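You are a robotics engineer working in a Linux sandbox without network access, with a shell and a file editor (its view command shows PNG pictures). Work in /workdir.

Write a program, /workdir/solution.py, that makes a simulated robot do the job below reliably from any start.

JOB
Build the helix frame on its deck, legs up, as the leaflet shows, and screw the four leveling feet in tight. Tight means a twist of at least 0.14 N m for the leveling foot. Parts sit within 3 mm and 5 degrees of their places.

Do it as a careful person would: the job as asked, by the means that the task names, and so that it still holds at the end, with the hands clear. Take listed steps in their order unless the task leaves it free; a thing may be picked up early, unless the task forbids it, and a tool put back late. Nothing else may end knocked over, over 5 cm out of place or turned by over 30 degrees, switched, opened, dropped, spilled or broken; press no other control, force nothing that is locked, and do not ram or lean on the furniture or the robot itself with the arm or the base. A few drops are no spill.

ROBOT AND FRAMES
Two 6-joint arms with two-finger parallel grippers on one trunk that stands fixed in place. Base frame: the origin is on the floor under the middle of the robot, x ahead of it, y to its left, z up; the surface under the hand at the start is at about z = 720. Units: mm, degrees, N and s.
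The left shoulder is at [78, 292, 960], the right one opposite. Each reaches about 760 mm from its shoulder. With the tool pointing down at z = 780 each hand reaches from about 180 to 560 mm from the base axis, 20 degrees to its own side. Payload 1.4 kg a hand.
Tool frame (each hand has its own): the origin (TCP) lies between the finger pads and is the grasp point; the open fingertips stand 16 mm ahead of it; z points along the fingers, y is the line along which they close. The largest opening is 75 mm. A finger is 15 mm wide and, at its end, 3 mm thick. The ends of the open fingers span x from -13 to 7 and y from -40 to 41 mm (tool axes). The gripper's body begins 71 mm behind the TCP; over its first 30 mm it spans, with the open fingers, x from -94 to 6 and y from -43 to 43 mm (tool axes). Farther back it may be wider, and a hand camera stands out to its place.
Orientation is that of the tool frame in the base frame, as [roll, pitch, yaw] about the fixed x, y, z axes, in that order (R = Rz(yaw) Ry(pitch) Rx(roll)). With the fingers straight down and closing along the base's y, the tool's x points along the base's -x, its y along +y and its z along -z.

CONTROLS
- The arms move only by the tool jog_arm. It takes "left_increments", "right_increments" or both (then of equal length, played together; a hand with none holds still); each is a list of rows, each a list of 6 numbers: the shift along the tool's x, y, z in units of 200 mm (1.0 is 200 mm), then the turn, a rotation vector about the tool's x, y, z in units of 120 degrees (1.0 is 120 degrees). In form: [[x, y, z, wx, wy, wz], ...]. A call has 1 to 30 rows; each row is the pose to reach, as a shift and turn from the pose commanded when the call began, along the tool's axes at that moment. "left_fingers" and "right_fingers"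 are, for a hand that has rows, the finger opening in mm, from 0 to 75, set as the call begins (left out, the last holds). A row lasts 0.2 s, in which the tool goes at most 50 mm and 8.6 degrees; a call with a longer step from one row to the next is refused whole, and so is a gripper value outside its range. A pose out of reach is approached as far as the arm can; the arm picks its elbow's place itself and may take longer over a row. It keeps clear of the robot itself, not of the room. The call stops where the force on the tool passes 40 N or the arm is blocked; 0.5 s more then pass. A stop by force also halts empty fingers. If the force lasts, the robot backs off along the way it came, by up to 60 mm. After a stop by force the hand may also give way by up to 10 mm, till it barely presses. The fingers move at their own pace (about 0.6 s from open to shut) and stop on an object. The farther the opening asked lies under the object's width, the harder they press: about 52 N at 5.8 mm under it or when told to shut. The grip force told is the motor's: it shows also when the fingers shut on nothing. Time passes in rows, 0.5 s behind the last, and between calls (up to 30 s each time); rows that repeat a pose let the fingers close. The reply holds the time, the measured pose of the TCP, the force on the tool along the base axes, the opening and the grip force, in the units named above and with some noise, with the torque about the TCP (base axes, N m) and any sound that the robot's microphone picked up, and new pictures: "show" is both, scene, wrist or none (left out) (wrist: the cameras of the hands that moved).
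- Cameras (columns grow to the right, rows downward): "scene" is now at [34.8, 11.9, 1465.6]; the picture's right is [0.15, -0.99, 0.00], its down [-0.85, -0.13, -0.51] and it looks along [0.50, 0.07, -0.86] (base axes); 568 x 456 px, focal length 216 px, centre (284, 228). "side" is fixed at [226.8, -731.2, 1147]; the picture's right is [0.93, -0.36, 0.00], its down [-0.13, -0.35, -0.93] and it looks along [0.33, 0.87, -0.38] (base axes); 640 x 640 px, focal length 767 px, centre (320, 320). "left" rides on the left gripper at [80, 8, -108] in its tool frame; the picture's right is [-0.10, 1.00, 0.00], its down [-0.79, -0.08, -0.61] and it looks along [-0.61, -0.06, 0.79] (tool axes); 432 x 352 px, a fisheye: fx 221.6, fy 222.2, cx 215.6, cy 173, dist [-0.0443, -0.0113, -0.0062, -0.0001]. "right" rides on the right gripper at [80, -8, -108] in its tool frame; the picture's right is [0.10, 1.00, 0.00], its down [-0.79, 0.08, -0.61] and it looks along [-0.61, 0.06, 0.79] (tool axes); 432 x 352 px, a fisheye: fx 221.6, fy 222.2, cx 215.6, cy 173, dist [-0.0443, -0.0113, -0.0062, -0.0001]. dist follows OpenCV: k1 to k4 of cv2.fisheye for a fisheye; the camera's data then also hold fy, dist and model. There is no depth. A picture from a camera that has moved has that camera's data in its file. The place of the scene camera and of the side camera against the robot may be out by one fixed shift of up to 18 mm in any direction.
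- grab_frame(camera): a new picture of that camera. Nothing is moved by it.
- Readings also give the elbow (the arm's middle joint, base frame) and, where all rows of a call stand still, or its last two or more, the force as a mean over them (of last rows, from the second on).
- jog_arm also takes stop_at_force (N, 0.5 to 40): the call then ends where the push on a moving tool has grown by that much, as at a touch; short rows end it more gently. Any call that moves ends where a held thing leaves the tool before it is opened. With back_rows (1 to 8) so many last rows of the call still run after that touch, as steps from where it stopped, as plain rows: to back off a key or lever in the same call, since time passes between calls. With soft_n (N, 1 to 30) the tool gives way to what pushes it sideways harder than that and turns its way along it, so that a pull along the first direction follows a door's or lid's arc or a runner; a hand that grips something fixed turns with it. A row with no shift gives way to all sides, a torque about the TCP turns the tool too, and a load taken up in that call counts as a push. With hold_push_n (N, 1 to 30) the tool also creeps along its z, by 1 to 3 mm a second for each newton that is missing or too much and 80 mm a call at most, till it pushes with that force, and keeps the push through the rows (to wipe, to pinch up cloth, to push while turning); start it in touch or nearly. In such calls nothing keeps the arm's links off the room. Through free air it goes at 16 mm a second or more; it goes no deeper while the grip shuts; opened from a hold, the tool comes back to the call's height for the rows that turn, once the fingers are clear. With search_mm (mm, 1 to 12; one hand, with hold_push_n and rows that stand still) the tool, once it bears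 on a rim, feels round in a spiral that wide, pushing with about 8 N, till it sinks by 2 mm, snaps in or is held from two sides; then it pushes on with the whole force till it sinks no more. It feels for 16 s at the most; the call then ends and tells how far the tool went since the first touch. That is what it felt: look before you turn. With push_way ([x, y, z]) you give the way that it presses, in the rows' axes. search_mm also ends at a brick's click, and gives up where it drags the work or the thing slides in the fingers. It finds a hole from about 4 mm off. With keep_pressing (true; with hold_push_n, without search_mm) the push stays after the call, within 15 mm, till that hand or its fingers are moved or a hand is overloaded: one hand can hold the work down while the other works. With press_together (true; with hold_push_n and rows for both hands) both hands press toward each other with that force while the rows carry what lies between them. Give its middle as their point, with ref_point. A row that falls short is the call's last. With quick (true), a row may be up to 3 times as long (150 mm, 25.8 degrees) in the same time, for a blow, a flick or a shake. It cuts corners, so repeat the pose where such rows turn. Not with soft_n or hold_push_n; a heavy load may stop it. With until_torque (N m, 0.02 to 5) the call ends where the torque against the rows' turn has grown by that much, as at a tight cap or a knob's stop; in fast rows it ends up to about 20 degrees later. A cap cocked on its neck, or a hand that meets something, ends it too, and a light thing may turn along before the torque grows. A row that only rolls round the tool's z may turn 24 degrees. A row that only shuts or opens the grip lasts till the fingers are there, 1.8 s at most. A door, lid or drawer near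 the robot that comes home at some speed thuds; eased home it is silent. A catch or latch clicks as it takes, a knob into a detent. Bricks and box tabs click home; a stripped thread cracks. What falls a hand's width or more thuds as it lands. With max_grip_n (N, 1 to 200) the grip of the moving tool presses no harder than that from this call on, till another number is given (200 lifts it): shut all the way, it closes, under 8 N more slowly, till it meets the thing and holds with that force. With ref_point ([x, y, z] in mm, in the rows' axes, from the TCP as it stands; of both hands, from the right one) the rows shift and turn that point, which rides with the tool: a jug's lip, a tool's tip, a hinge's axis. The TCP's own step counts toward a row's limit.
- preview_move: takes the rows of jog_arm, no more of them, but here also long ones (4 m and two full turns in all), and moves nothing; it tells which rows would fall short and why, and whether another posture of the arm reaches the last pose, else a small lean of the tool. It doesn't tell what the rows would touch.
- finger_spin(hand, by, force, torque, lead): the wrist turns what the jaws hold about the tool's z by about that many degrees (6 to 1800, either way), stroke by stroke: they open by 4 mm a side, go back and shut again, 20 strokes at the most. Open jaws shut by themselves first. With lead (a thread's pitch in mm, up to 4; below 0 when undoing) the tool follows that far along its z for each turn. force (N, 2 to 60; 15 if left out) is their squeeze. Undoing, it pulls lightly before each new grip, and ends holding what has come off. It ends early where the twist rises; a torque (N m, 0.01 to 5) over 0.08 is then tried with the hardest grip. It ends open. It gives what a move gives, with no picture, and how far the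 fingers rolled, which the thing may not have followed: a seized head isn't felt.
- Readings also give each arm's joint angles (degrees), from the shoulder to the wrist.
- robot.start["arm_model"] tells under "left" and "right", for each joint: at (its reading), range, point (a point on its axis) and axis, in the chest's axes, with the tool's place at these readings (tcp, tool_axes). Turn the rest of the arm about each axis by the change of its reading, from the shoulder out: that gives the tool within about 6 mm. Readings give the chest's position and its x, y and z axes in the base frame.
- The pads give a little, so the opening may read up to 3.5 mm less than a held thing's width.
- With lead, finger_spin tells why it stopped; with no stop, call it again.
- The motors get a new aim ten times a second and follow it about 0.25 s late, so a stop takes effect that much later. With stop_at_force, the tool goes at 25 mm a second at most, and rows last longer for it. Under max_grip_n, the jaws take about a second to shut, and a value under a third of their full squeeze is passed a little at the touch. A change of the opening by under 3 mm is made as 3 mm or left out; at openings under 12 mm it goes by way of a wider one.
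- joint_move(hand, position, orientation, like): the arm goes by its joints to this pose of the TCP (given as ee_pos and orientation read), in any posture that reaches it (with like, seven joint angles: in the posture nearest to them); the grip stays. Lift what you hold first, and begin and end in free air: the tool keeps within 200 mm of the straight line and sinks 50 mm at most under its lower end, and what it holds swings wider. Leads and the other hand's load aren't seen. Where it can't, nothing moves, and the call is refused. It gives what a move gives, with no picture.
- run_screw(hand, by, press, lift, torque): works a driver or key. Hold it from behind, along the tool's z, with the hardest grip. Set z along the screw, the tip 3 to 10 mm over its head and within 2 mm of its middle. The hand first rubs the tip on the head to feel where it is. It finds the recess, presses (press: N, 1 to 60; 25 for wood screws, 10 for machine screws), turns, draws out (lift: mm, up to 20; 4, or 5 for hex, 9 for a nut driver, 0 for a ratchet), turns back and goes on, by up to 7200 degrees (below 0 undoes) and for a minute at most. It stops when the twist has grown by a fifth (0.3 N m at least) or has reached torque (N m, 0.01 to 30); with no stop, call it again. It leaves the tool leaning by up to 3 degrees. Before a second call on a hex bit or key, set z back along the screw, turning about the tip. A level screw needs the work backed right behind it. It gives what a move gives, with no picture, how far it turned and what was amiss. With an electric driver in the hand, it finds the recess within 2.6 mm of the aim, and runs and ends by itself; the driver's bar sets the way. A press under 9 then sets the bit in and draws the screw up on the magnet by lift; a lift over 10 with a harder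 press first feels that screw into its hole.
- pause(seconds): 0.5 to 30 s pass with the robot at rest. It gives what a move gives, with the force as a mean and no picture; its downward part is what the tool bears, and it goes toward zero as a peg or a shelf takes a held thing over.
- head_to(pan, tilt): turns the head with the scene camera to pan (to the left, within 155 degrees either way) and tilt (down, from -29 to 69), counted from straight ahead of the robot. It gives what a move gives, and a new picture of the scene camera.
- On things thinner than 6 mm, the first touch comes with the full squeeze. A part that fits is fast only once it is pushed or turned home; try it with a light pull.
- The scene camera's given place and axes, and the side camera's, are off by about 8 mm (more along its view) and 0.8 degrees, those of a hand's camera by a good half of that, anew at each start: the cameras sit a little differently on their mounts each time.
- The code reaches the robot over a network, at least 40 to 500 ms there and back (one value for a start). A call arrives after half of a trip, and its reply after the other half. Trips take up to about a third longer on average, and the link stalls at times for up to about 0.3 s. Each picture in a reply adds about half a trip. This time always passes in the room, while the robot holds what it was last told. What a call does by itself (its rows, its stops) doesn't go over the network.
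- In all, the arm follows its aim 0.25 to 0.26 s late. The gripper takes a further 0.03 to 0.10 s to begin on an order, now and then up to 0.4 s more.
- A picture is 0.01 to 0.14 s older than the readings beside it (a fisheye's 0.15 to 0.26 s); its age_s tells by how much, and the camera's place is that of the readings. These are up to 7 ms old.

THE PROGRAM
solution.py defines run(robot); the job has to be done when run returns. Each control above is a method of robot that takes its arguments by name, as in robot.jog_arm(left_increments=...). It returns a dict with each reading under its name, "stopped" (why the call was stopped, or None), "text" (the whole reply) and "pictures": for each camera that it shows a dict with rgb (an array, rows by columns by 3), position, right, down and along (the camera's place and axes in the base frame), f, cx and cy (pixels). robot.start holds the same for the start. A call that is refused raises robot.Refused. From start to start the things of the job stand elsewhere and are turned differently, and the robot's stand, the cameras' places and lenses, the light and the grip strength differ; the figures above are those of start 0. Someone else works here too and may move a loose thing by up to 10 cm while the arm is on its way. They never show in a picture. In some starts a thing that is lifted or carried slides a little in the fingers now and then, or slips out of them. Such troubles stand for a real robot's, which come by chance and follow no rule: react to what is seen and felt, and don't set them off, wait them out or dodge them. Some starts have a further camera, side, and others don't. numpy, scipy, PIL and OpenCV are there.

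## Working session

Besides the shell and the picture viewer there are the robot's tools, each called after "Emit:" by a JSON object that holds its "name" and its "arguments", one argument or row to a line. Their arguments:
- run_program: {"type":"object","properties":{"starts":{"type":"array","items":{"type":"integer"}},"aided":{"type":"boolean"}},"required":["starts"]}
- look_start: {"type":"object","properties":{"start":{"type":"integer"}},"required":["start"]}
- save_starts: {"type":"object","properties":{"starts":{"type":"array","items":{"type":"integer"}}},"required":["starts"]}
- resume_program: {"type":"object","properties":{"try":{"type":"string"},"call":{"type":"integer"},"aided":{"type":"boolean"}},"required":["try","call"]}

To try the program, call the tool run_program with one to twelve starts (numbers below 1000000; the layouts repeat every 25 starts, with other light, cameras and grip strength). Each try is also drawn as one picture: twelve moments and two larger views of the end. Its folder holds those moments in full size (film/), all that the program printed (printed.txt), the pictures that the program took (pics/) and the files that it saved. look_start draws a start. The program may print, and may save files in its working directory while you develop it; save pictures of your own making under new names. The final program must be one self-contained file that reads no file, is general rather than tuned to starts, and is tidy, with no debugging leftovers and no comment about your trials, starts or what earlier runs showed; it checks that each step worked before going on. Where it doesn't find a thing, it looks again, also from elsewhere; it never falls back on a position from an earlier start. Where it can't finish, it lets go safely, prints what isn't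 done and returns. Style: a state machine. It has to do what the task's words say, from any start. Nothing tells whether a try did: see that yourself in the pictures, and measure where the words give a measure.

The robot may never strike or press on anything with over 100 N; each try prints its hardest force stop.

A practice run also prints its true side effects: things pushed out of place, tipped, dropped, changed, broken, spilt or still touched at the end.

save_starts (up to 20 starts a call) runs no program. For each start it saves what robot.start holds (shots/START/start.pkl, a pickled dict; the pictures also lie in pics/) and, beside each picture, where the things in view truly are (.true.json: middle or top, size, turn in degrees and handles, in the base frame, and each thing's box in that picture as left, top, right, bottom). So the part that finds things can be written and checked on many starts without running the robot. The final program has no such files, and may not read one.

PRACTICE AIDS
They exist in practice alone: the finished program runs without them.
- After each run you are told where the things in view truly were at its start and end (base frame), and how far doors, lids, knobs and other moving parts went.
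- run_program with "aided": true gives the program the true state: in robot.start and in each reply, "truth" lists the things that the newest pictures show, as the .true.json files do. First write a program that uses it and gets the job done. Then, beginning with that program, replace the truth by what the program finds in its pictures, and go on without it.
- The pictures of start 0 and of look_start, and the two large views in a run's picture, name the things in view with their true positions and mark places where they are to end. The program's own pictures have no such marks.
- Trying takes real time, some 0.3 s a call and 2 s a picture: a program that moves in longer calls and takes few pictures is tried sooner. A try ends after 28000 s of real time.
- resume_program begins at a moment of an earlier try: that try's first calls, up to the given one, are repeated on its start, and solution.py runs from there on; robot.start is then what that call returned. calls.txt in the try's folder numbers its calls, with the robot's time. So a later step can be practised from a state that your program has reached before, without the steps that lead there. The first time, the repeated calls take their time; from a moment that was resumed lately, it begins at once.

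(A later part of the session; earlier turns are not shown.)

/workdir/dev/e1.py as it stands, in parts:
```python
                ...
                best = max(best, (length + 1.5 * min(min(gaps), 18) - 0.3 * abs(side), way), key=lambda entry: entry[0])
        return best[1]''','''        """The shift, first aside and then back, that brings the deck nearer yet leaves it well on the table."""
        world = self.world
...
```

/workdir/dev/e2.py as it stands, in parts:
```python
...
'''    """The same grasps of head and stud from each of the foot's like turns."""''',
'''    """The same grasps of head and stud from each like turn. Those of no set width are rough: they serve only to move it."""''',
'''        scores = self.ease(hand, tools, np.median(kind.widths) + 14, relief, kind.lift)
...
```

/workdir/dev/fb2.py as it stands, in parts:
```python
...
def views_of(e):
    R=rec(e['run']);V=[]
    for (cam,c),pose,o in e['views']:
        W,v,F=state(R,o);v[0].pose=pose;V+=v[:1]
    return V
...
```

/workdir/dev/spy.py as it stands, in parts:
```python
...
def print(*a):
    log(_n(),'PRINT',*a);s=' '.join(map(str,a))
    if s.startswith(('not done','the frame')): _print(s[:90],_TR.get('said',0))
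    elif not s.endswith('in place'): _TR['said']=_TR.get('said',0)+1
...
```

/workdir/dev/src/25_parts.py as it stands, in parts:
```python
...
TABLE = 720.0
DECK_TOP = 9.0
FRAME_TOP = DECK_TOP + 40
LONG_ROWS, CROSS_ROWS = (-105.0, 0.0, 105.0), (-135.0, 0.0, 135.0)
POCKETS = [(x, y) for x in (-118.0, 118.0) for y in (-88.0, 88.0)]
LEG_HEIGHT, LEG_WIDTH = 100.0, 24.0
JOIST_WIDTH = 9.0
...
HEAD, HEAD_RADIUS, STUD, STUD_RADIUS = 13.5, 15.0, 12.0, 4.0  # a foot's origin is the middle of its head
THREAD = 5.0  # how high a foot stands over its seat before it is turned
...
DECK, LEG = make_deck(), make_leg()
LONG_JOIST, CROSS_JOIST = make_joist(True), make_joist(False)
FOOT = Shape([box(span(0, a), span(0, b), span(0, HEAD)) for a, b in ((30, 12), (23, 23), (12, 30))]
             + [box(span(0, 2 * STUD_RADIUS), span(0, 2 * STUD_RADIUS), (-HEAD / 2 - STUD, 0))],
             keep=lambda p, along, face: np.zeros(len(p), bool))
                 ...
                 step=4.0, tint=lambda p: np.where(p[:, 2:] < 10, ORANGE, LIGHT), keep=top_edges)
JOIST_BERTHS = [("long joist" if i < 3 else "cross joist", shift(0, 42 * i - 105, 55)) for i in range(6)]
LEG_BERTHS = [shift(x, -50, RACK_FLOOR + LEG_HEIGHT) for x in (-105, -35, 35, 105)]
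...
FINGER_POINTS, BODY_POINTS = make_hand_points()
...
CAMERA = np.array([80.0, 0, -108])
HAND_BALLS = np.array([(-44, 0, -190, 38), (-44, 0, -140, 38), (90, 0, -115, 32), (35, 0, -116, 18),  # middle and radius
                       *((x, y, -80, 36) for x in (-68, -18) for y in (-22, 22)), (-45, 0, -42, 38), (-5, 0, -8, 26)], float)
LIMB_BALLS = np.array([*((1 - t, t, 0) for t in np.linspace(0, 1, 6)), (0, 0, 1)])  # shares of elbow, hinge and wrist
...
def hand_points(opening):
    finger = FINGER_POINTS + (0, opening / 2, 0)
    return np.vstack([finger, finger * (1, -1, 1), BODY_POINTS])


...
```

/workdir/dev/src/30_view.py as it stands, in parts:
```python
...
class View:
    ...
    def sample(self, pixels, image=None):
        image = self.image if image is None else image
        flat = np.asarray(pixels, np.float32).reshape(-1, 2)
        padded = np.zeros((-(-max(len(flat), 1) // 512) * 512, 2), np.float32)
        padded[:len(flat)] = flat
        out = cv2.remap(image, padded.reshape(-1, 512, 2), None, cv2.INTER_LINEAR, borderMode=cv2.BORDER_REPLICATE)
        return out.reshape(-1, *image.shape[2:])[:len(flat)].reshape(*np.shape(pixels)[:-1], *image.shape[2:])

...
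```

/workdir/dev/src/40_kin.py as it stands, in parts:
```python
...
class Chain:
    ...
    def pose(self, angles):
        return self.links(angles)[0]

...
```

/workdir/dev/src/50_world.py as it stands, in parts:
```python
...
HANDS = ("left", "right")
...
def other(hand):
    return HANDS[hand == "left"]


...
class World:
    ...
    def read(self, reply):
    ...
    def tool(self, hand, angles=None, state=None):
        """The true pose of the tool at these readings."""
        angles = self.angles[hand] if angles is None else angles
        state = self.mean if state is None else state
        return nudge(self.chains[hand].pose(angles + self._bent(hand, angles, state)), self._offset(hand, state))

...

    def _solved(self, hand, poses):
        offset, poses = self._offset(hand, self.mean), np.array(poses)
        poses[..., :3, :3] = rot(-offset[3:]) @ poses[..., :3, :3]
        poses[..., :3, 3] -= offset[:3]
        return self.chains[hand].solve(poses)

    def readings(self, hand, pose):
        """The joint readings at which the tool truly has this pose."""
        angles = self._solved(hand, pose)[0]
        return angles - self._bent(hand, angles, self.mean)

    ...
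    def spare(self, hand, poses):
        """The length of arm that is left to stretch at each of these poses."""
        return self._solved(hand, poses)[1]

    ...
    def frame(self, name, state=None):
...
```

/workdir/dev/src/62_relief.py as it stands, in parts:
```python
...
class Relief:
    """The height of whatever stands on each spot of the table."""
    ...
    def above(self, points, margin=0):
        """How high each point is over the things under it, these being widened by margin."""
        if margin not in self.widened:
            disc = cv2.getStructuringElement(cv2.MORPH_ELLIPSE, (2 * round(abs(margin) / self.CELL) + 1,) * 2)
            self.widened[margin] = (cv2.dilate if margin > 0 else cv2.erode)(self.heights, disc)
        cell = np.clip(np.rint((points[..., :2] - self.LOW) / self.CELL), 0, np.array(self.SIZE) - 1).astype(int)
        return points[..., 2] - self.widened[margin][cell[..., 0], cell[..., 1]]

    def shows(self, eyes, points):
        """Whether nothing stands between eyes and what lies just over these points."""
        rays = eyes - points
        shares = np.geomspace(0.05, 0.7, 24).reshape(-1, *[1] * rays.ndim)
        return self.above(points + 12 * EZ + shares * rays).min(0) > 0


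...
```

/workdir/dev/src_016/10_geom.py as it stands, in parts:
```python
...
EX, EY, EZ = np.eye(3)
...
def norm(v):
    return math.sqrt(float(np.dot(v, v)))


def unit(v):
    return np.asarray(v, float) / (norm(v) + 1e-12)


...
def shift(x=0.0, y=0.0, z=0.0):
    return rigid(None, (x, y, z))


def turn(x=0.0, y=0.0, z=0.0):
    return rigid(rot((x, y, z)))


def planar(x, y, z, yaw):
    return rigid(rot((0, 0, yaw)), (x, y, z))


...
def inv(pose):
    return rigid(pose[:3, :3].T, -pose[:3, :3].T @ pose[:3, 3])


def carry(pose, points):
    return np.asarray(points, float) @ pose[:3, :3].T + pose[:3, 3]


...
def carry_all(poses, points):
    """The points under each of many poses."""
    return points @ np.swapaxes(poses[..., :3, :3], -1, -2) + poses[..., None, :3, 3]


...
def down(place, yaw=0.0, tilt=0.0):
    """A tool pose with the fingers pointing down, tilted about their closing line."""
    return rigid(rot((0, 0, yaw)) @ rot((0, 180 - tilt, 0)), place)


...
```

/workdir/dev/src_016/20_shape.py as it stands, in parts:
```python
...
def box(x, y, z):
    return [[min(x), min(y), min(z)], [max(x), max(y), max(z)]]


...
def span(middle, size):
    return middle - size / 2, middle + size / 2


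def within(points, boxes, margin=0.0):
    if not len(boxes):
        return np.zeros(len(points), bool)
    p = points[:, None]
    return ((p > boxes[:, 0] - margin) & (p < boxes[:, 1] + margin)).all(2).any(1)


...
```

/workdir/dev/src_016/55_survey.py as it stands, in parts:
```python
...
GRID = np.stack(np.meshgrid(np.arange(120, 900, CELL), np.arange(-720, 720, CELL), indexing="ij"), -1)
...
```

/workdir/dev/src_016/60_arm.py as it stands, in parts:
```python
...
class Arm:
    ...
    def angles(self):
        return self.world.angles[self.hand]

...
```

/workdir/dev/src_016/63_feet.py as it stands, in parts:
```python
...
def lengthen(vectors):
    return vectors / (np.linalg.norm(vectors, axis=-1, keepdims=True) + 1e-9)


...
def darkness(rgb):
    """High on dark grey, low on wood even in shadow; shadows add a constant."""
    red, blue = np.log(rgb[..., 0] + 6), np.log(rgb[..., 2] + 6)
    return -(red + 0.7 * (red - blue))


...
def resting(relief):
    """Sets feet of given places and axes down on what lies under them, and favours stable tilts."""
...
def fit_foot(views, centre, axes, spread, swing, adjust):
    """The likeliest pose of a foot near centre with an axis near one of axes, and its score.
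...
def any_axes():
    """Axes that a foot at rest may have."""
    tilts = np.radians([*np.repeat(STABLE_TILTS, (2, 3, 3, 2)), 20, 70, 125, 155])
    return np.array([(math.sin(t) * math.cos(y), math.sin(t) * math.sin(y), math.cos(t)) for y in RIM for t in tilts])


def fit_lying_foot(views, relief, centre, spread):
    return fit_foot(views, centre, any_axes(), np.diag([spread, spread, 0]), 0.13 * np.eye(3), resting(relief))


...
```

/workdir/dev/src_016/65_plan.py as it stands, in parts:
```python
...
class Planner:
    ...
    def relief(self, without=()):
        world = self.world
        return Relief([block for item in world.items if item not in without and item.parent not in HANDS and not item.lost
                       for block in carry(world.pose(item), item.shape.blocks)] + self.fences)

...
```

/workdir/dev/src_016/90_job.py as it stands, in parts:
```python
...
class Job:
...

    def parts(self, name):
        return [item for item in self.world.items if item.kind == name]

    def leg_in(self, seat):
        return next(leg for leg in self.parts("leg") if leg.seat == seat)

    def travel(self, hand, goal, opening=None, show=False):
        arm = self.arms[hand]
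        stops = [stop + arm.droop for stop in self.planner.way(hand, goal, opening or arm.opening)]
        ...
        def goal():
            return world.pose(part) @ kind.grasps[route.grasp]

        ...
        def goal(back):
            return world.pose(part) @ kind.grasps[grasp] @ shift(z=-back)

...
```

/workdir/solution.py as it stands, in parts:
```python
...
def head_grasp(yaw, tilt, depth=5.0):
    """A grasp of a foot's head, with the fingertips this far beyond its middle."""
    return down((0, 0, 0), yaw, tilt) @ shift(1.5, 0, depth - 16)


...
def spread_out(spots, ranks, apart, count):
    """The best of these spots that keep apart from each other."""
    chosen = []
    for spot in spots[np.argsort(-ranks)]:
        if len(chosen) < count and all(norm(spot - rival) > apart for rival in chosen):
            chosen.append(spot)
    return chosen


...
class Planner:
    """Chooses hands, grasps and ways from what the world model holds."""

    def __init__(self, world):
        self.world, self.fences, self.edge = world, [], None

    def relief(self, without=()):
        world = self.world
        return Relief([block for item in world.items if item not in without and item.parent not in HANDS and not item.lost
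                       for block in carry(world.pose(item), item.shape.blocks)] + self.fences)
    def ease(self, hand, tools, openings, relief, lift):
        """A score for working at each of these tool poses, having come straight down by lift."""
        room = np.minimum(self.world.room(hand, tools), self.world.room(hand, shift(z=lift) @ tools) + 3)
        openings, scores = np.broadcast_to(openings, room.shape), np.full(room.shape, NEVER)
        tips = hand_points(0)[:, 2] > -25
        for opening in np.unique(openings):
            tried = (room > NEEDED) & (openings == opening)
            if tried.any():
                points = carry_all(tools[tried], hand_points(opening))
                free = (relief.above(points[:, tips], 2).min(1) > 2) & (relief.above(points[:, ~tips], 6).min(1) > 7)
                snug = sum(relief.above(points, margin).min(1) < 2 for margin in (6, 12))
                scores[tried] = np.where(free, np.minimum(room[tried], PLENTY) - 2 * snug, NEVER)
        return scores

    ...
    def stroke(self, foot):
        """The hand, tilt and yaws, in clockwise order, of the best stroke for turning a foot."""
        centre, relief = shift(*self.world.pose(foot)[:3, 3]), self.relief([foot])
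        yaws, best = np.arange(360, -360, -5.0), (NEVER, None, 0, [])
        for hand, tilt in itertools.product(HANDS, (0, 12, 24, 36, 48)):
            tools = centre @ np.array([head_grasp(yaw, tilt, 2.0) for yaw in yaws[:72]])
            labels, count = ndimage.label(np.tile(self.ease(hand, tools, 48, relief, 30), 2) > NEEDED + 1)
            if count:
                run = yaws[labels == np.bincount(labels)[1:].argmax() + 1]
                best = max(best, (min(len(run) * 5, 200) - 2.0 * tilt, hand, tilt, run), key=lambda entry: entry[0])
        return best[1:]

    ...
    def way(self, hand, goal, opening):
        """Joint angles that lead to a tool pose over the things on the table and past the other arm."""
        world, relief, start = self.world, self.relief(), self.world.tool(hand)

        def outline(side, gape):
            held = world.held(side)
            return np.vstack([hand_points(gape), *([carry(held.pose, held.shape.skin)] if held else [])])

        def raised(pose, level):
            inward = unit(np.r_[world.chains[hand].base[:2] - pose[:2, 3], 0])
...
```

```bash
cd /workdir/dev && python3 - <<'E'
s=open('src/63_feet.py').read()
a=s.index('def fit_lying_foot');
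s=s[:a]+'''def fit_lying_foot(views, relief, centre, spreads):
    """Fits a foot at rest, anew from the best place so far for each spread. Few views count for less than many."""
    views = [view for view in views if view.clear(view.pixels(centre), view.open) and relief.shows(view.pose[:3, 3], centre)]
    views = sorted(views, key=lambda view: norm(view.pose[:3, 3] - centre))[:4]
    best = shift(*centre), 0.0
    for spread in spreads:
        found = fit_foot(views, best[0][:3, 3], any_axes(), np.diag([spread, spread, 0]), 0.13 * np.eye(3), resting(relief))
        best = max(best, found, key=lambda entry: entry[1])
    return best[0], best[1] * len(views) / (len(views) + 0.4)


def fit_known_foot(views, pose, spread, swing):
    """Fits a foot close to a pose. A single view tells little of the distance, so that is then left nearly as it is."""
    sight = unit(pose[:3, 3] - views[0].pose[:3, 3])
    spread = spread * (np.eye(3) - 0.7 * np.outer(sight, sight) * (len(views) == 1))

    def near(centres, axes):
        off = ((centres - pose[:3, 3]) @ np.linalg.inv(spread)) ** 2
        return centres, -0.012 * (off.sum(1) + ((axes - pose[:3, 2]) ** 2).sum(1) / math.radians(swing) ** 2)

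    return fit_foot(views, pose[:3, 3], pose[:3, 2], spread, math.radians(swing) * np.eye(3), near)


def find_feet(views, relief, centre, radius):
    """Poses and scores, best first, of what may be feet at the dark spots of about their size round a point."""
    total, weight = np.zeros(GRID.shape[:2]), np.zeros(GRID.shape[:2])
    for view in views:
        pixels = view.pixels(np.dstack([GRID, np.full(GRID.shape[:2], TABLE + 16)]))
        dark, clear = darkness(view.sample(pixels)), view.clear(pixels, view.open)
        clear &= np.linalg.norm(GRID - view.pose[:2, 3], axis=-1) < 1.5 * (view.pose[2, 3] - TABLE)
        blob = cv2.morphologyEx(dark, cv2.MORPH_TOPHAT, cv2.getStructuringElement(cv2.MORPH_ELLIPSE, (13, 13)))
        total += cv2.GaussianBlur(np.minimum(blob, 0.8), (0, 0), 2.2) * clear
        weight += clear
    score = total / (weight + 0.5) * (np.linalg.norm(GRID - centre[:2], axis=-1) < radius)
    peaks = sorted(np.argwhere((score == ndimage.maximum_filter(score, 5)) & (score > 0.1)), key=lambda at: -score[tuple(at)])
    found = [fit_lying_foot(views, relief, np.r_[GRID[i, j], TABLE + 16], [5]) for i, j in peaks[:int(radius / 8)]]
    return sorted(found, key=lambda entry: -entry[1])
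'''
open('src/63_feet.py','w').write(s)
E
cat > fb3.py <<'E'
from fb2 import *
out=[]
for k,e in enumerate(B):
    if k%2!=int(sys.argv[1]) or not any(t[0][2]<800 for t in e['true']): continue
    V=views_of(e);relief=Relief(e['blocks']);t0=time.process_time()
    found=find_feet(V,relief,carry(e['rack'],(0,60,0)),190);got={};fl=[];acc=[]
    for P,sc in found:
        if any(norm(P[:3,3]-q)<22 for q in acc): continue
        acc.append(P[:3,3]);c=carry(P,(0,0,-6));d=[norm(c-t[0]) for t in e['true']];j=int(np.argmin(d))
        if d[j]<12: got[j]=f"{sc:.2f}({d[j]:.0f},{e['true'][j][1]}/{np.degrees(np.arccos(P[2,2].clip(-1,1))):.0f})"
        elif sc>0.45: fl.append(f'{sc:.2f}')
    print(e['run'][-2:],e['n'],len(V),'%.0fs'%(time.process_time()-t0),' '.join(got.values()),'| false',' '.join(fl),'| missed',[(carry(inv(e['rack']),t[0]).round().tolist(),t[1]) for j,t in enumerate(e['true']) if j not in got and t[0][2]<800],flush=True)
E
(python3 fb3.py 0 > /tmp/f0 & python3 fb3.py 1 > /tmp/f1; wait); sort -n /tmp/f0 /tmp/f1
```

```text
51 202 4 2s 1.21(1,180/179) 1.13(2,0/2) 1.01(1,0/0) 0.95(2,180/177) | false 0.48 | missed []
51 214 4 2s 1.21(1,180/179) 1.14(1,0/1) 1.03(0,0/1) 0.89(0,180/179) | false 0.49 | missed []
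51 228 4 2s 1.21(1,180/179) 1.09(1,0/2) 1.01(0,0/0) 0.89(2,180/174) | false 0.47 | missed []
51 7 4 2s 1.21(1,180/180) 1.14(1,0/0) 1.00(1,0/1) 0.93(2,180/178) | false 0.49 | missed []
52 37 4 2s 1.19(1,0/3) 1.09(1,0/1) 1.07(1,94/96) 1.06(1,0/0) | false 0.62 0.52 0.47 0.45 | missed []
52 7 4 2s 1.20(2,0/1) 1.09(1,0/2) 1.08(1,0/1) 1.04(1,94/95) | false 0.62 0.52 0.47 0.46 | missed []
52 79 4 2s 1.21(1,0/0) 1.08(1,0/1) 1.05(2,0/0) 1.04(1,94/95) | false 0.62 0.53 0.47 0.47 | missed []
52 89 4 2s 1.21(1,0/2) 1.09(1,0/0) 1.06(1,0/1) 1.02(1,94/95) | false 0.63 0.48 0.47 0.46 | missed []
53 212 4 3s 1.25(3,0/1) 1.12(3,0/1) 1.12(3,0/0) 1.03(3,0/1) | false 0.67 0.55 0.48 | missed []
53 451 7 3s 1.24(3,0/3) 1.14(3,0/1) | false 0.50 0.49 | missed []
53 554 7 3s  | false 0.59 | missed [([-183.0, 377.0, 22.0], 180)]
53 7 4 2s 1.26(2,0/1) 1.12(2,0/1) 1.07(2,0/1) 1.01(1,0/1) | false  | missed []
54 181 4 3s 1.21(2,180/179) 1.20(1,0/1) 1.16(2,95/94) 1.13(2,180/179) | false 0.74 0.50 0.49 0.46 0.45 0.45 | missed []
54 193 4 3s 1.21(1,0/1) 1.15(1,180/178) 1.14(2,95/94) 0.72(2,95/92) | false 0.73 0.50 0.49 0.46 0.45 | missed []
54 212 4 3s 1.19(1,0/1) 1.12(2,95/96) 1.11(2,95/95) 0.68(3,95/94) | false 0.72 0.54 0.54 0.48 0.46 0.45 | missed []
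54 7 4 2s 1.27(1,180/179) 1.22(0,0/2) 1.15(1,94/94) 1.14(1,180/179) | false 0.50 | missed []
55 102 4 2s 1.22(5,180/178) 1.18(3,0/1) 0.99(2,0/2) 0.94(3,48/44) | false 0.62 0.58 0.55 0.48 | missed []
55 112 4 2s 1.24(5,180/178) 1.17(3,0/1) 0.96(1,0/2) 0.94(3,48/47) | false 0.58 0.55 0.48 0.46 0.46 | missed []
55 122 4 3s 1.24(5,180/179) 1.18(3,0/1) 0.97(1,0/1) 0.91(4,48/46) | false 0.63 0.59 0.54 0.46 | missed []
55 7 4 2s 1.22(3,180/179) 1.17(1,0/1) 0.93(1,0/2) 0.93(3,48/47) | false 0.49 0.46 | missed []
57 179 4 3s 1.12(3,0/2) 1.08(2,0/2) 1.03(3,0/2) 0.95(3,47/45) | false 0.73 0.54 0.51 0.50 | missed []
57 192 4 3s 1.13(3,0/2) 1.11(3,0/1) 1.03(3,0/1) | false 0.71 0.54 0.50 0.49 0.46 | missed [([-129.0, -131.0, 11.0], 48)]
57 7 4 2s 1.10(2,0/1) 1.08(2,0/2) 1.03(1,0/0) 0.96(2,47/41) | false 0.45 | missed []
58 7 4 2s 1.24(1,180/179) 1.23(1,180/179) 1.16(1,0/0) 1.06(1,0/1) | false 0.50 0.47 0.47 | missed []
60 208 4 3s 1.18(3,164/177) 1.08(3,48/47) 1.05(3,0/1) 1.02(2,0/1) | false 0.58 0.57 0.57 0.49 0.49 0.49 0.49 0.47 | missed []
60 221 4 3s 1.14(1,180/179) 1.11(3,48/48) 1.05(3,0/2) 1.02(3,0/1) | false 0.59 0.58 0.52 0.49 0.48 0.47 0.46 0.45 | missed []
60 235 4 3s 1.11(1,180/178) 1.07(3,48/48) 1.06(3,0/1) 1.04(3,0/1) | false 0.59 0.59 0.50 0.50 0.49 0.49 0.48 0.46 | missed []
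60 7 4 2s 1.18(2,164/177) 1.09(3,48/48) 1.06(3,0/0) 1.04(1,0/2) | false 0.50 0.47 0.46 | missed []
67 214 4 3s 1.13(1,0/1) 1.08(1,0/1) 1.00(1,180/177) 0.91(2,180/178) | false 0.49 0.48 0.48 0.46 0.46 | missed []
67 237 7 3s 1.16(0,0/1) 1.08(1,0/2) 0.87(1,180/177) 0.84(4,180/179) | false 0.65 0.60 0.47 0.46 | missed []
67 254 4 3s 1.10(0,0/1) 1.09(0,0/1) 1.01(1,180/177) 0.99(5,180/179) | false 0.48 0.47 | missed []
67 7 4 2s 1.13(1,0/0) 1.06(1,0/2) 1.01(1,180/177) 0.99(1,180/179) | false  | missed []
70 210 4 3s 1.24(2,0/1) 1.20(3,0/1) 1.12(3,0/1) 1.06(2,0/0) | false 0.55 0.47 0.46 | missed []
70 7 4 2s 1.25(3,0/1) 1.17(3,0/1) 1.15(3,0/0) 1.07(2,0/2) | false 0.48 | missed []
72 219 4 3s 1.14(1,0/2) 1.04(2,0/1) 0.99(0,180/178) 0.87(1,180/179) | false 0.58 0.53 0.52 0.48 0.48 | missed []
72 234 4 3s 1.17(1,0/1) 1.03(2,0/1) 0.67(6,94/174) | false 0.58 0.50 0.45 | missed [([-93.0, 120.0, 13.0], 180)]
72 266 7 3s 1.21(1,0/0) 1.03(2,0/1) | false 0.64 0.55 0.46 | missed [([-93.0, 120.0, 13.0], 180), ([-63.0, 120.0, 15.0], 94)]
72 7 4 2s 1.24(1,0/1) 1.01(1,0/0) 1.01(1,180/179) 0.92(1,180/179) | false 0.54 0.49 0.48 0.47 | missed []
75 188 4 3s 1.18(1,0/1) 1.16(1,0/2) 1.15(1,0/1) 0.96(1,0/0) | false 0.59 0.54 0.52 0.46 | missed []
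75 436 4 3s 1.15(2,0/2) | false 0.57 0.53 0.52 0.47 0.46 0.46 | missed []
75 7 4 2s 1.13(0,0/1) 1.09(0,0/0) 1.08(1,0/1) 0.93(1,0/1) | false 0.57 | missed []
```

```bash
cd /workdir/dev && cat > src/65_plan.py <<'E'
# ---------------------------------------------------------------- how each kind of part is held and where it goes

class Kind:
    """Grasps are tool poses in the part's frame. Its places, seats and then stands for a while, are poses in the deck's."""

    def __init__(self, shape, grasps, seats, turns, lift, stands=()):
        grasps = [g for g in grasps if not within(carry(g[0], BODY_POINTS), shape.boxes, 10).any()]
        self.shape, self.seats, self.places, self.lift = shape, seats, [*seats, *stands], lift
        self.grasps, self.costs, self.widths, self.openings = (np.array(column) for column in zip(*grasps))
        self.turns = np.array([turn(z=angle) for angle in np.arange(turns) * 360 / turns])


def joist_grasps(length):
    """Grasps from the top, and for a fallen joist from the bottom and across its height."""
    spots = np.arange(20 - length / 2, length / 2 - 10, 10)
    cuts = [*CROSS_ROWS] if length > 300 else []
    tops = [(down((x, 0, -10), yaw, tilt), 0.05 * max(abs(x) - 25, 0) + 0.08 * abs(tilt), JOIST_WIDTH, 28)
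            for x in spots for yaw in (0, 180) for tilt in range(-30, 41, 10) if all(abs(x - cut) > 14 for cut in cuts)]
    fallen = [(shift(z=-20) @ turn(x=roll) @ down((x, 0, height), yaw, tilt), 3 + 0.04 * abs(x) + 0.1 * abs(tilt), width, width + 20)
              for roll, height, width in ((180, 10, JOIST_WIDTH), (90, 14.5, 40), (-90, 14.5, 40))
              for x in (-90, -25, 25, 90) for yaw in (0, 180) for tilt in (-15, 0, 15)]
    return tops + fallen


def leg_grasps():
    """Grasps from the top, and for a fallen leg from the side."""
    tops = [(down((0, 0, -22), yaw, tilt) @ shift(2, 0, -5), 0.04 * abs(tilt) + 0.002 * tilt ** 2, LEG_WIDTH, 46)
            for yaw in range(0, 360, 90) for tilt in range(-45, 61, 15)]
    fallen = [(turn(z=yaw) @ shift(z=z) @ turn(y=90) @ down((0, 0, 10), flip, tilt), 3 + 0.08 * abs(tilt), LEG_WIDTH, 46)
              for yaw in range(0, 360, 90) for z in (-60, -80) for flip in (0, 180) for tilt in (-20, 0, 20)]
    return tops + fallen


def head_grasp(yaw, tilt, depth=5.0):
    """A grasp of a foot's head, with the fingertips this far beyond its middle."""
    return down((0, 0, 0), yaw, tilt) @ shift(1.5, 0, depth - 16)


def stud_grasp(tilt):
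    """A grasp of a foot's stud, with the fingertips just short of the head."""
    pose = down((0, 0, 0), 0, 180 + tilt) @ shift(1, 0, -11)
    return shift(z=-HEAD / 2 - 3.5 - carry(pose, [(7, 0, 16), (-8, 0, 16)])[:, 2].max()) @ pose


def foot_grasps():
    """The same grasps of head and stud from each like turn. Those of no set width are rough: they serve only to move it."""
    heads = [(head_grasp(0, tilt), 0.07 * abs(tilt) + cramped, 2 * HEAD_RADIUS, opening)
             for tilt in range(-90, 91, 15) for opening, cramped in ((46, 0), (39, 4))]
    studs = [(stud_grasp(tilt), 0.02 * abs(tilt), 2 * STUD_RADIUS, 24) for tilt in range(-20, 101, 10)]
    rough = [(shift(z=-STUD / 2) @ turn(x=side) @ head_grasp(0, 0), 4, 0, 42) for side in (90, -90)]
    rough += [(head_grasp(0, tilt, depth), 5 - depth, 0, 42) for tilt in range(-180, 180, 30) for depth in (0, -4)]
    return [(turn(z=yaw) @ pose, *rest) for yaw in range(0, 360, 15) for pose, *rest in heads + studs + rough]


KINDS = {
    "long joist": Kind(LONG_JOIST, joist_grasps(320), [shift(0, y, FRAME_TOP) for y in LONG_ROWS], 2, 68,
                       [shift(0, y, FRAME_TOP + 7) for y in (-45, 45)]),
    "cross joist": Kind(CROSS_JOIST, joist_grasps(260), [planar(x, 0, FRAME_TOP, 90) for x in CROSS_ROWS], 2, 68,
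                        [planar(x, y, FRAME_TOP + 40, 90) for x in (-67, 67) for y in (-16, 16)]),
    "leg": Kind(LEG, leg_grasps(), [shift(x, y, DECK_TOP + LEG_HEIGHT) for x, y in POCKETS], 4, 60,
                [shift(x, y, DECK_TOP + LEG_HEIGHT) for x in (-50, 50) for y in (-45, 45)]),
    "foot": Kind(FOOT, foot_grasps(), [shift(x, y, DECK_TOP + LEG_HEIGHT + THREAD + HEAD / 2) for x, y in POCKETS], 24, 42),
}

# ---------------------------------------------------------------- planning

NEEDED, PLENTY = 6.0, 16.0  # room of a posture that will just do, and that leaves nothing to wish for
NEVER = -1000.0
STAND_OFF = 55.0  # how far a hand keeps back before it takes a part from the other
PARTING = 11.0  # how far the giving hand then opens
APART = 50.0  # the gap that the arms keep between them
SPOTS = np.dstack([GRID, np.full(GRID.shape[:2], TABLE)])[::5, ::5].reshape(-1, 3)


def hand_blocks(opening):
    """Boxes, in the tool's frame, that hold the gripper with its camera while it lets go of something this wide."""
    blocks = [box((-94, 6), span(0, 96), (-105, -68)), box((-80, -8), span(0, 72), (-260, -105)),
              box((66, 110), span(0, 52), (-135, -95)), box((0, 70), span(0, 20), (-126, -106))]
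    levels = np.unique(FINGER_POINTS[:, 2])
    for low, high in zip(levels, levels[1:]):
        layer = FINGER_POINTS[(FINGER_POINTS[:, 2] >= low) & (FINGER_POINTS[:, 2] <= high)]
        blocks.append(box(layer[:, 0], span(0, opening + PARTING + 2 * layer[:, 1].max()), (low, high)))
    return np.array(blocks)


def spread_out(spots, ranks, apart, count):
    """The best of these spots that keep apart from each other."""
    chosen = []
    for spot in spots[np.argsort(-ranks)]:
        if len(chosen) < count and all(norm(spot - rival) > apart for rival in chosen):
            chosen.append(spot)
    return chosen


def weaker(first, second):
    """The score of two steps, one after the other."""
    return np.minimum(first, second) + 0.01 * (first + second)


class Route:
    """One way to bring a part nearer to its seat: who takes it and how, whether it is passed on, and where it stops.

    It may stop in another seat or on a stand; with no stop it is laid down in an open spot, to be taken anew.
    """

    def __init__(self, score, part, seat, hand=None, grasp=None, stop=None, passed=False):
        self.score, self.part, self.seat, self.hand, self.grasp = score, part, seat, hand, grasp
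        self.stop, self.passed = stop, passed


class Planner:
    """Chooses hands, grasps and ways from what the world model holds."""

    def __init__(self, world):
        self.world, self.fences, self.edge = world, [], None

    def relief(self, without=()):
        world = self.world
        return Relief([block for item in world.items if item not in without and item.parent not in HANDS and not item.lost
                       for block in carry(world.pose(item), item.shape.blocks)] + self.fences)

    def ease(self, hand, tools, openings, relief, lift, needed=NEEDED):
        """A score for working at each of these tool poses, having come straight down by lift."""
        room = np.minimum(self.world.room(hand, tools), self.world.room(hand, shift(z=lift) @ tools) + 3)
        openings, scores = np.broadcast_to(openings, room.shape), np.full(room.shape, NEVER)
        tips = hand_points(0)[:, 2] > -25
        for opening in np.unique(openings):
            tried = (room > needed) & (openings == opening)
            if tried.any():
                points = carry_all(tools[tried], hand_points(opening))
                free = (relief.above(points[:, tips], 2).min(1) > 2) & (relief.above(points[:, ~tips], 6).min(1) > 7)
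                snug = sum(relief.above(points, margin).min(1) < 2 for margin in (6, 12))
                scores[tried] = np.where(free, np.minimum(room[tried], PLENTY) - 2 * snug, NEVER)
        return scores

    def takes(self, hand, kind, pose, relief):
        """For each grasp, the score of taking a part that has this pose."""
        return self.ease(hand, pose @ kind.grasps, kind.openings, relief, kind.lift) - kind.costs

    def _puts(self, hand, kind, place, relief, grasps, widths, needed):
        tools = (self.world.frame("deck") @ kind.places[place] @ kind.turns)[:, None] @ grasps
        scores = self.ease(hand, tools, widths + 16, relief, kind.lift, needed)
        return scores - 0.2 * np.clip(45 - self.world.spare(hand, tools), 0, 45)  # a stretched arm is less exact

    def puts(self, hand, kind, place, relief):
        """For each grasp, the score of putting a part in one of its places."""
        scores, exact = np.full(len(kind.grasps), NEVER), kind.widths > 0
        scores[exact] = self._puts(hand, kind, place, relief, kind.grasps[exact], kind.widths[exact], NEEDED).max(0)
        return scores - kind.costs

    def puts_held(self, part, place, relief):
        """For each like turn, the score of putting a held part in one of its places."""
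        return self._puts(part.parent, KINDS[part.kind], place, relief, inv(part.pose)[None], part.width, 2.0)[:, 0]

    def routes(self, parts, seats):
        """The best route for each of these like parts to each of these seats."""
        name, around = parts[0].kind, self.relief(parts)
        kind, world = KINDS[name], self.world
        stops = range(len(kind.seats), len(kind.places)) or world.free_seats(name, len(kind.seats))
        puts = functools.lru_cache(None)(lambda hand, place: self.puts(hand, kind, place, around))

        @functools.lru_cache(None)
        def onward(stop, seat):
            start = world.frame("deck") @ kind.places[stop]
            return max(weaker(self.takes(hand, kind, start, around), puts(hand, seat)).max() for hand in HANDS)

        @functools.lru_cache(None)
        def takes(part, hand):
            if part.parent in HANDS:
                return np.array([PLENTY if part.parent == hand else NEVER])
            return self.takes(hand, kind, world.pose(part), self.relief([part])) - part.shunned

        @functools.lru_cache(None)
        def first_step(part, hand, place, passed):
            held = part.parent == hand
            if takes(part, hand).max() < NEVER / 2:
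                return NEVER, None
            if passed:
                holds = (inv(part.pose)[None], [part.width]) if held else (kind.grasps, kind.widths)
                return next(self.pairs(kind, *holds, takes(part, hand), puts(other(hand), place)), (NEVER, None))[:2]
            if held:
                return self.puts_held(part, place, around).max() + 5, None
            scores = weaker(takes(part, hand), puts(hand, place))
            return scores.max(), scores.argmax()

        found = {}
        for part, seat in itertools.product(parts, seats):
            hand = max(HANDS, key=lambda side: takes(part, side).max())
            scores = takes(part, hand)
            best = Route(scores.max() - (30 if name == "foot" else 60), part, seat, hand, scores.argmax())
            for passed, stop, hand in itertools.product((False, True), [seat, *stops], HANDS):
                toll = 12 * passed + 10 * (stop != seat) + 12 * part.failures[passed]
                if best.score < PLENTY - toll and (stop == seat or best.score < onward(stop, seat) - toll):
                    score, grasp = first_step(part, hand, stop, passed)
                    score = (score if stop == seat else weaker(score, onward(stop, seat))) - toll
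                    if score > best.score:
                        best = Route(score, part, seat, hand, grasp, stop, passed)
            found[part, seat] = best
        return found

    def next_route(self, parts, seats):
        """Shares the seats out among the parts, and gives the hardest route; those that bode ill wait till last."""
        found = self.routes(parts, seats)
        count = min(len(parts), len(seats))
        shares = [[found[pair] for pair in zip(some, order)]
                  for some in itertools.combinations(parts, count) for order in itertools.permutations(seats, count)]
        best = max(shares, key=lambda routes: sum(max(route.score, -100) for route in routes))
        return min((route for route in best if route.score > NEVER / 2), default=None,
                   key=lambda route: (route.stop is None or np.max(route.part.shunned) > 9, route.score))

    @staticmethod
    def pairs(kind, grasps, widths, gives, gets):
        """Yields, best first, the score of giving and receiving grasps that leave each other alone, and these two."""
        givers = np.flatnonzero((gives > NEVER / 2) & (np.array(widths) > 0))
        getters, balls = np.flatnonzero(gets > NEVER / 2), HAND_BALLS[[1, 2, 4, 5, 6, 7]]
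        if not len(givers) or not len(getters):
            return
        middles = [carry_all(poses, balls[:, :3]).reshape(-1, 3) for poses in (grasps[givers], kind.grasps[getters])]
        gaps = distance.cdist(*middles).reshape(len(givers), len(balls), len(getters), -1) - balls[:, 3, None, None] - balls[:, 3]
        scores = np.where(gaps.min((1, 3)) > 15, weaker(gives[givers, None], gets[getters]), NEVER)
        sight = np.linspace(CAMERA - 30 * EZ, (0, 0, 10), 10)[:-2]
        for at in np.argsort(-scores, axis=None)[:600]:
            i, j = np.unravel_index(at, scores.shape)
            giver, getter = givers[i], getters[j]
            own = np.vstack([hand_points(kind.openings[getter]), hand_points(kind.widths[getter]), sight])
            points, blocks = carry(inv(grasps[giver]) @ kind.grasps[getter], own), hand_blocks(widths[giver])
            if scores[i, j] > NEVER / 2 and not within(points[own[:, 2] > -5], blocks, 2).any() \
                    and not within(points[own[:, 2] <= -5], blocks, 12).any():
                yield scores[i, j], giver, getter

    def meeting(self, part, stop):
        """A pose of the giving tool in the air, and a grasp by which the other hand can take the part there for its stop."""
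        world, kind, relief, giver = self.world, KINDS[part.kind], self.relief(), part.parent
        taker, rng = other(giver), np.random.default_rng(part.failures[True])
        pairs = list(self.pairs(kind, inv(part.pose)[None], [part.width], np.array([PLENTY]), self.puts(taker, kind, stop, relief)))
        if not pairs:
            return None, None
        merits, _, grasps = (np.array(column) for column in zip(*pairs))
        picks, tools = rng.integers(len(pairs), size=12000), np.tile(np.eye(4), (12000, 1, 1))
        tools[:, :3, :3] = Rotation.from_quat(rng.normal(size=(12000, 4))).as_matrix()
        tools[:, :3, 3] = rng.uniform((280, -100, 900), (480, 100, 1040), (12000, 3))
        for scale in (1.0, 0.6, 0.3, 0.0):
            takers = tools @ part.pose @ kind.grasps[grasps[picks]]
            room = np.min([world.room(hand, poses @ shift(z=-back))
                           for hand, poses in ((giver, tools), (taker, takers)) for back in (0, STAND_OFF)], 0)
            likings = 0.6 * merits[picks] - 2 * (tools + takers)[:, 2, 2] - 0.01 * tools[:, 2, 3]
            few = np.argsort(-np.minimum(room, PLENTY) - likings)[:400]
            gaps, limbs = world.gaps(giver, tools[few], takers[few]), len(LIMB_BALLS)
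            apart = np.minimum(gaps[:, :limbs].min((1, 2)), gaps[..., :limbs].min((1, 2)))
            points = [carry_all(tools[few] @ part.pose, part.shape.skin), *(carry_all(t[few], hand_points(50)) for t in (tools, takers))]
            clear = relief.above(np.hstack(points), 16).min(1)
            room = np.min([room[few], NEEDED + (apart - APART) / 3, NEEDED + (clear - 30) / 2], 0)
            order = np.argsort(-np.minimum(room, PLENTY) - likings[few] - 20 * (room > NEEDED))[:60]
            picks, tools = np.repeat(picks[few[order]], 40), np.repeat(tools[few[order]], 40, axis=0)
            noise = rng.normal(size=(2, len(tools), 3)) * scale * (np.arange(len(tools)) % 40 > 0)[:, None]
            tools[:, :3, :3] = Rotation.from_rotvec(0.2 * noise[0]).as_matrix() @ tools[:, :3, :3]
            tools[:, :3, 3] += 25 * noise[1]
        return (tools[0], grasps[picks[0]]) if room[order[0]] > NEEDED else (None, None)

    def clearing(self, part):
        """A pose in an open spot at which the held part can be laid down, as low and as upright as may be."""
        hand, relief, opening = part.parent, self.relief(), part.width + 16
        spots = SPOTS[SPOTS[:, 0] > self.edge + 70]
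        rank = np.minimum(self.world.room(hand, np.array([down(spot + 30 * EZ) for spot in spots])), 20)
        rank += 6 * sum(relief.above(spots, margin) > -height for margin, height in ((30, 10), (50, 25), (70, 25)))
        tools = np.array([down(spot + 300 * EZ, yaw, tilt) for spot in spread_out(spots, rank, 50, 8)
                          for yaw in range(0, 360, 30) for tilt in range(-30, 46, 15)])
        tools[:, 2, 3] -= np.minimum(relief.above(carry_all(tools @ part.pose, part.shape.skin)).min(1) - 1,
                                     relief.above(carry_all(tools, hand_points(opening)), 2).min(1) - 3)
        poses = tools @ part.pose
        scores = self.ease(hand, tools, opening, relief, KINDS[part.kind].lift) + 10 * poses[:, 2, 2] - 0.3 * poses[:, 2, 3]
        return poses[scores.argmax()]

    def stroke(self, foot):
        """The hand, tilt and yaws, in clockwise order, of the best stroke for turning a foot."""
        centre, relief = shift(*self.world.pose(foot)[:3, 3]), self.relief([foot])
        yaws, best = np.arange(360, -360, -5.0), (NEVER, None, 0, [])
        for hand, tilt in itertools.product(HANDS, (0, 12, 24, 36, 48)):
            tools = centre @ np.array([head_grasp(yaw, tilt, 2.0) for yaw in yaws[:72]])
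            labels, count = ndimage.label(np.tile(self.ease(hand, tools, 48, relief, 30), 2) > NEEDED + 1)
            if count:
                run = yaws[labels == np.bincount(labels)[1:].argmax() + 1]
                best = max(best, (min(len(run) * 5, 200) - 2.0 * tilt, hand, tilt, run), key=lambda entry: entry[0])
        return best[1:]

    def vantage(self, hand, point, far, favour, rivals):
        """A tool pose from which the hand's camera sees a point past the other arm, or None. favour rates lines of sight."""
        world, relief = self.world, self.relief()
        ahead = math.degrees(math.atan2(*(point - world.chains[hand].base)[1::-1]))
        options = np.array(list(itertools.product((0, 40, 90), range(-150, 151, 15), range(-30, 81, 10))))
        tools = np.array([down(point, ahead + yaw, tilt) @ shift(*(far + back) * np.array([0.24, 0, -0.97]) - CAMERA)
                          for back, yaw, tilt in options])
        room = world.room(hand, tools)
        usable = (room > 2) & (relief.above(carry_all(tools, hand_points(75)), 16).min(1) > 25)
        for rival in rivals:
            usable[usable] = world.gaps(hand, tools[usable], rival).min((1, 2)) > APART
        eyes, (middles, radii) = carry_all(tools, CAMERA[None])[:, 0], world.balls(other(hand), rivals[-1])
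        bulky = radii > 30
        hidden = (np.linalg.norm(np.linspace(point, eyes, 12)[..., None, :] - middles[bulky], axis=-1) < radii[bulky]).any((0, 2))
        scores = np.minimum(room, 12) - abs(options) @ (0.05, 0.025, 0.05) + favour(lengthen(eyes - point))
        scores -= 15 * (hidden | ~relief.shows(eyes, point))
        return tools[np.where(usable, scores, NEVER).argmax()] if usable.any() else None

    def way(self, hand, goal, opening):
        """Joint angles that lead to a tool pose over the things on the table and past the other arm."""
        world, relief, start, held = self.world, self.relief(), self.world.tool(hand), self.world.held(hand)

        def raised(pose, level):
            inward = unit(np.r_[world.chains[hand].base[:2] - pose[:2, 3], 0])
            tries = np.array([shift(*(inward * step + EZ * (level - pose[2, 3]))) @ pose for step in range(0, 160, 20)])
            return tries[np.minimum(world.room(hand, tries), NEEDED).argmax()]

        points = np.vstack([hand_points(opening), *([carry(held.pose, held.shape.skin)] if held else [])])
        top, best = max(start[2, 3], goal[2, 3]), (np.inf, None)
        detours = [[], *([raised(pose, top + rise) for pose in (start, goal)] for rise in (0, 35, 80, 130, 190))]
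        detours += [[goal @ shift(z=-90)], [start @ shift(z=-90)]]
        for vias in detours:
            if all(world.room(hand, via) > 0 for via in vias):
                stops = [world.angles[hand]] + [world.readings(hand, pose) for pose in (*vias, goal)]
                path = np.vstack([np.linspace(a, b, 2 + int(abs(b - a).max() / 3.5)) for a, b in zip(stops, stops[1:])])
                tools = np.array([world.tool(hand, angles) for angles in path])
                clear = np.minimum(relief.above(carry_all(tools, points), 16).min(1),
                                   world.gaps(hand, tools, world.tool(other(hand))).min((1, 2)) - 15)
                cost = (np.clip(22 - clear, 0, 60) ** 2).sum() + len(path)
                best = min(best, (cost, stops[1:]), key=lambda entry: entry[0])
                if clear.min() > 22:
                    break
        return best[1]

    def pull(self):
        """The shift, first aside and then back, that brings the deck nearer yet leaves it well on the table."""
        world = self.world
        deck = world.frame("deck")
        rim = carry(deck, DECK.skin[DECK.skin[:, 2] == 0])
        others = cKDTree(np.vstack([carry(world.pose(item), item.shape.skin)[:, :2] for item in world.items
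                                    if item.parent != "deck" and not item.lost]))
        nearest = max(self.edge + 105, 245 + abs(deck[0, :2] * (135, 105)).max())
        best = (0.0, np.zeros(3))
        for length, side in itertools.product(np.arange(deck[0, 3] - nearest, 15, -10), range(-40, 41, 4)):
            gaps = [others.query((rim + (-back, side, 0))[:, :2])[0].min() for back in np.linspace(0, length, 12)]
            if min(gaps) > 2.5:
                best = max(best, (length + 3 * min(min(gaps), 14) - 0.6 * abs(side), np.array([-length, side, 0.0])),
                           key=lambda entry: entry[0])
        return best[1]
E
python3 - <<'E'
def sub(path,a,b,count=1):
    s=open(path).read(); assert s.count(a)>=1,(path,a); open(path,'w').write(s.replace(a,b,count))
sub('/workdir/dev/src/50_world.py','''    def _solved(self''','''    def parts(self, name):
        return [item for item in self.items if item.kind == name]

    def free_seats(self, name):
        parts = self.parts(name)
        return [seat for seat in range(len(parts)) if not any(part.done and part.seat == seat for part in parts)]

    def _solved(self''')
sub('/workdir/dev/src/65_plan.py','world.free_seats(name, len(kind.seats))','world.free_seats(name)')
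E
```

```text
(no output)
```

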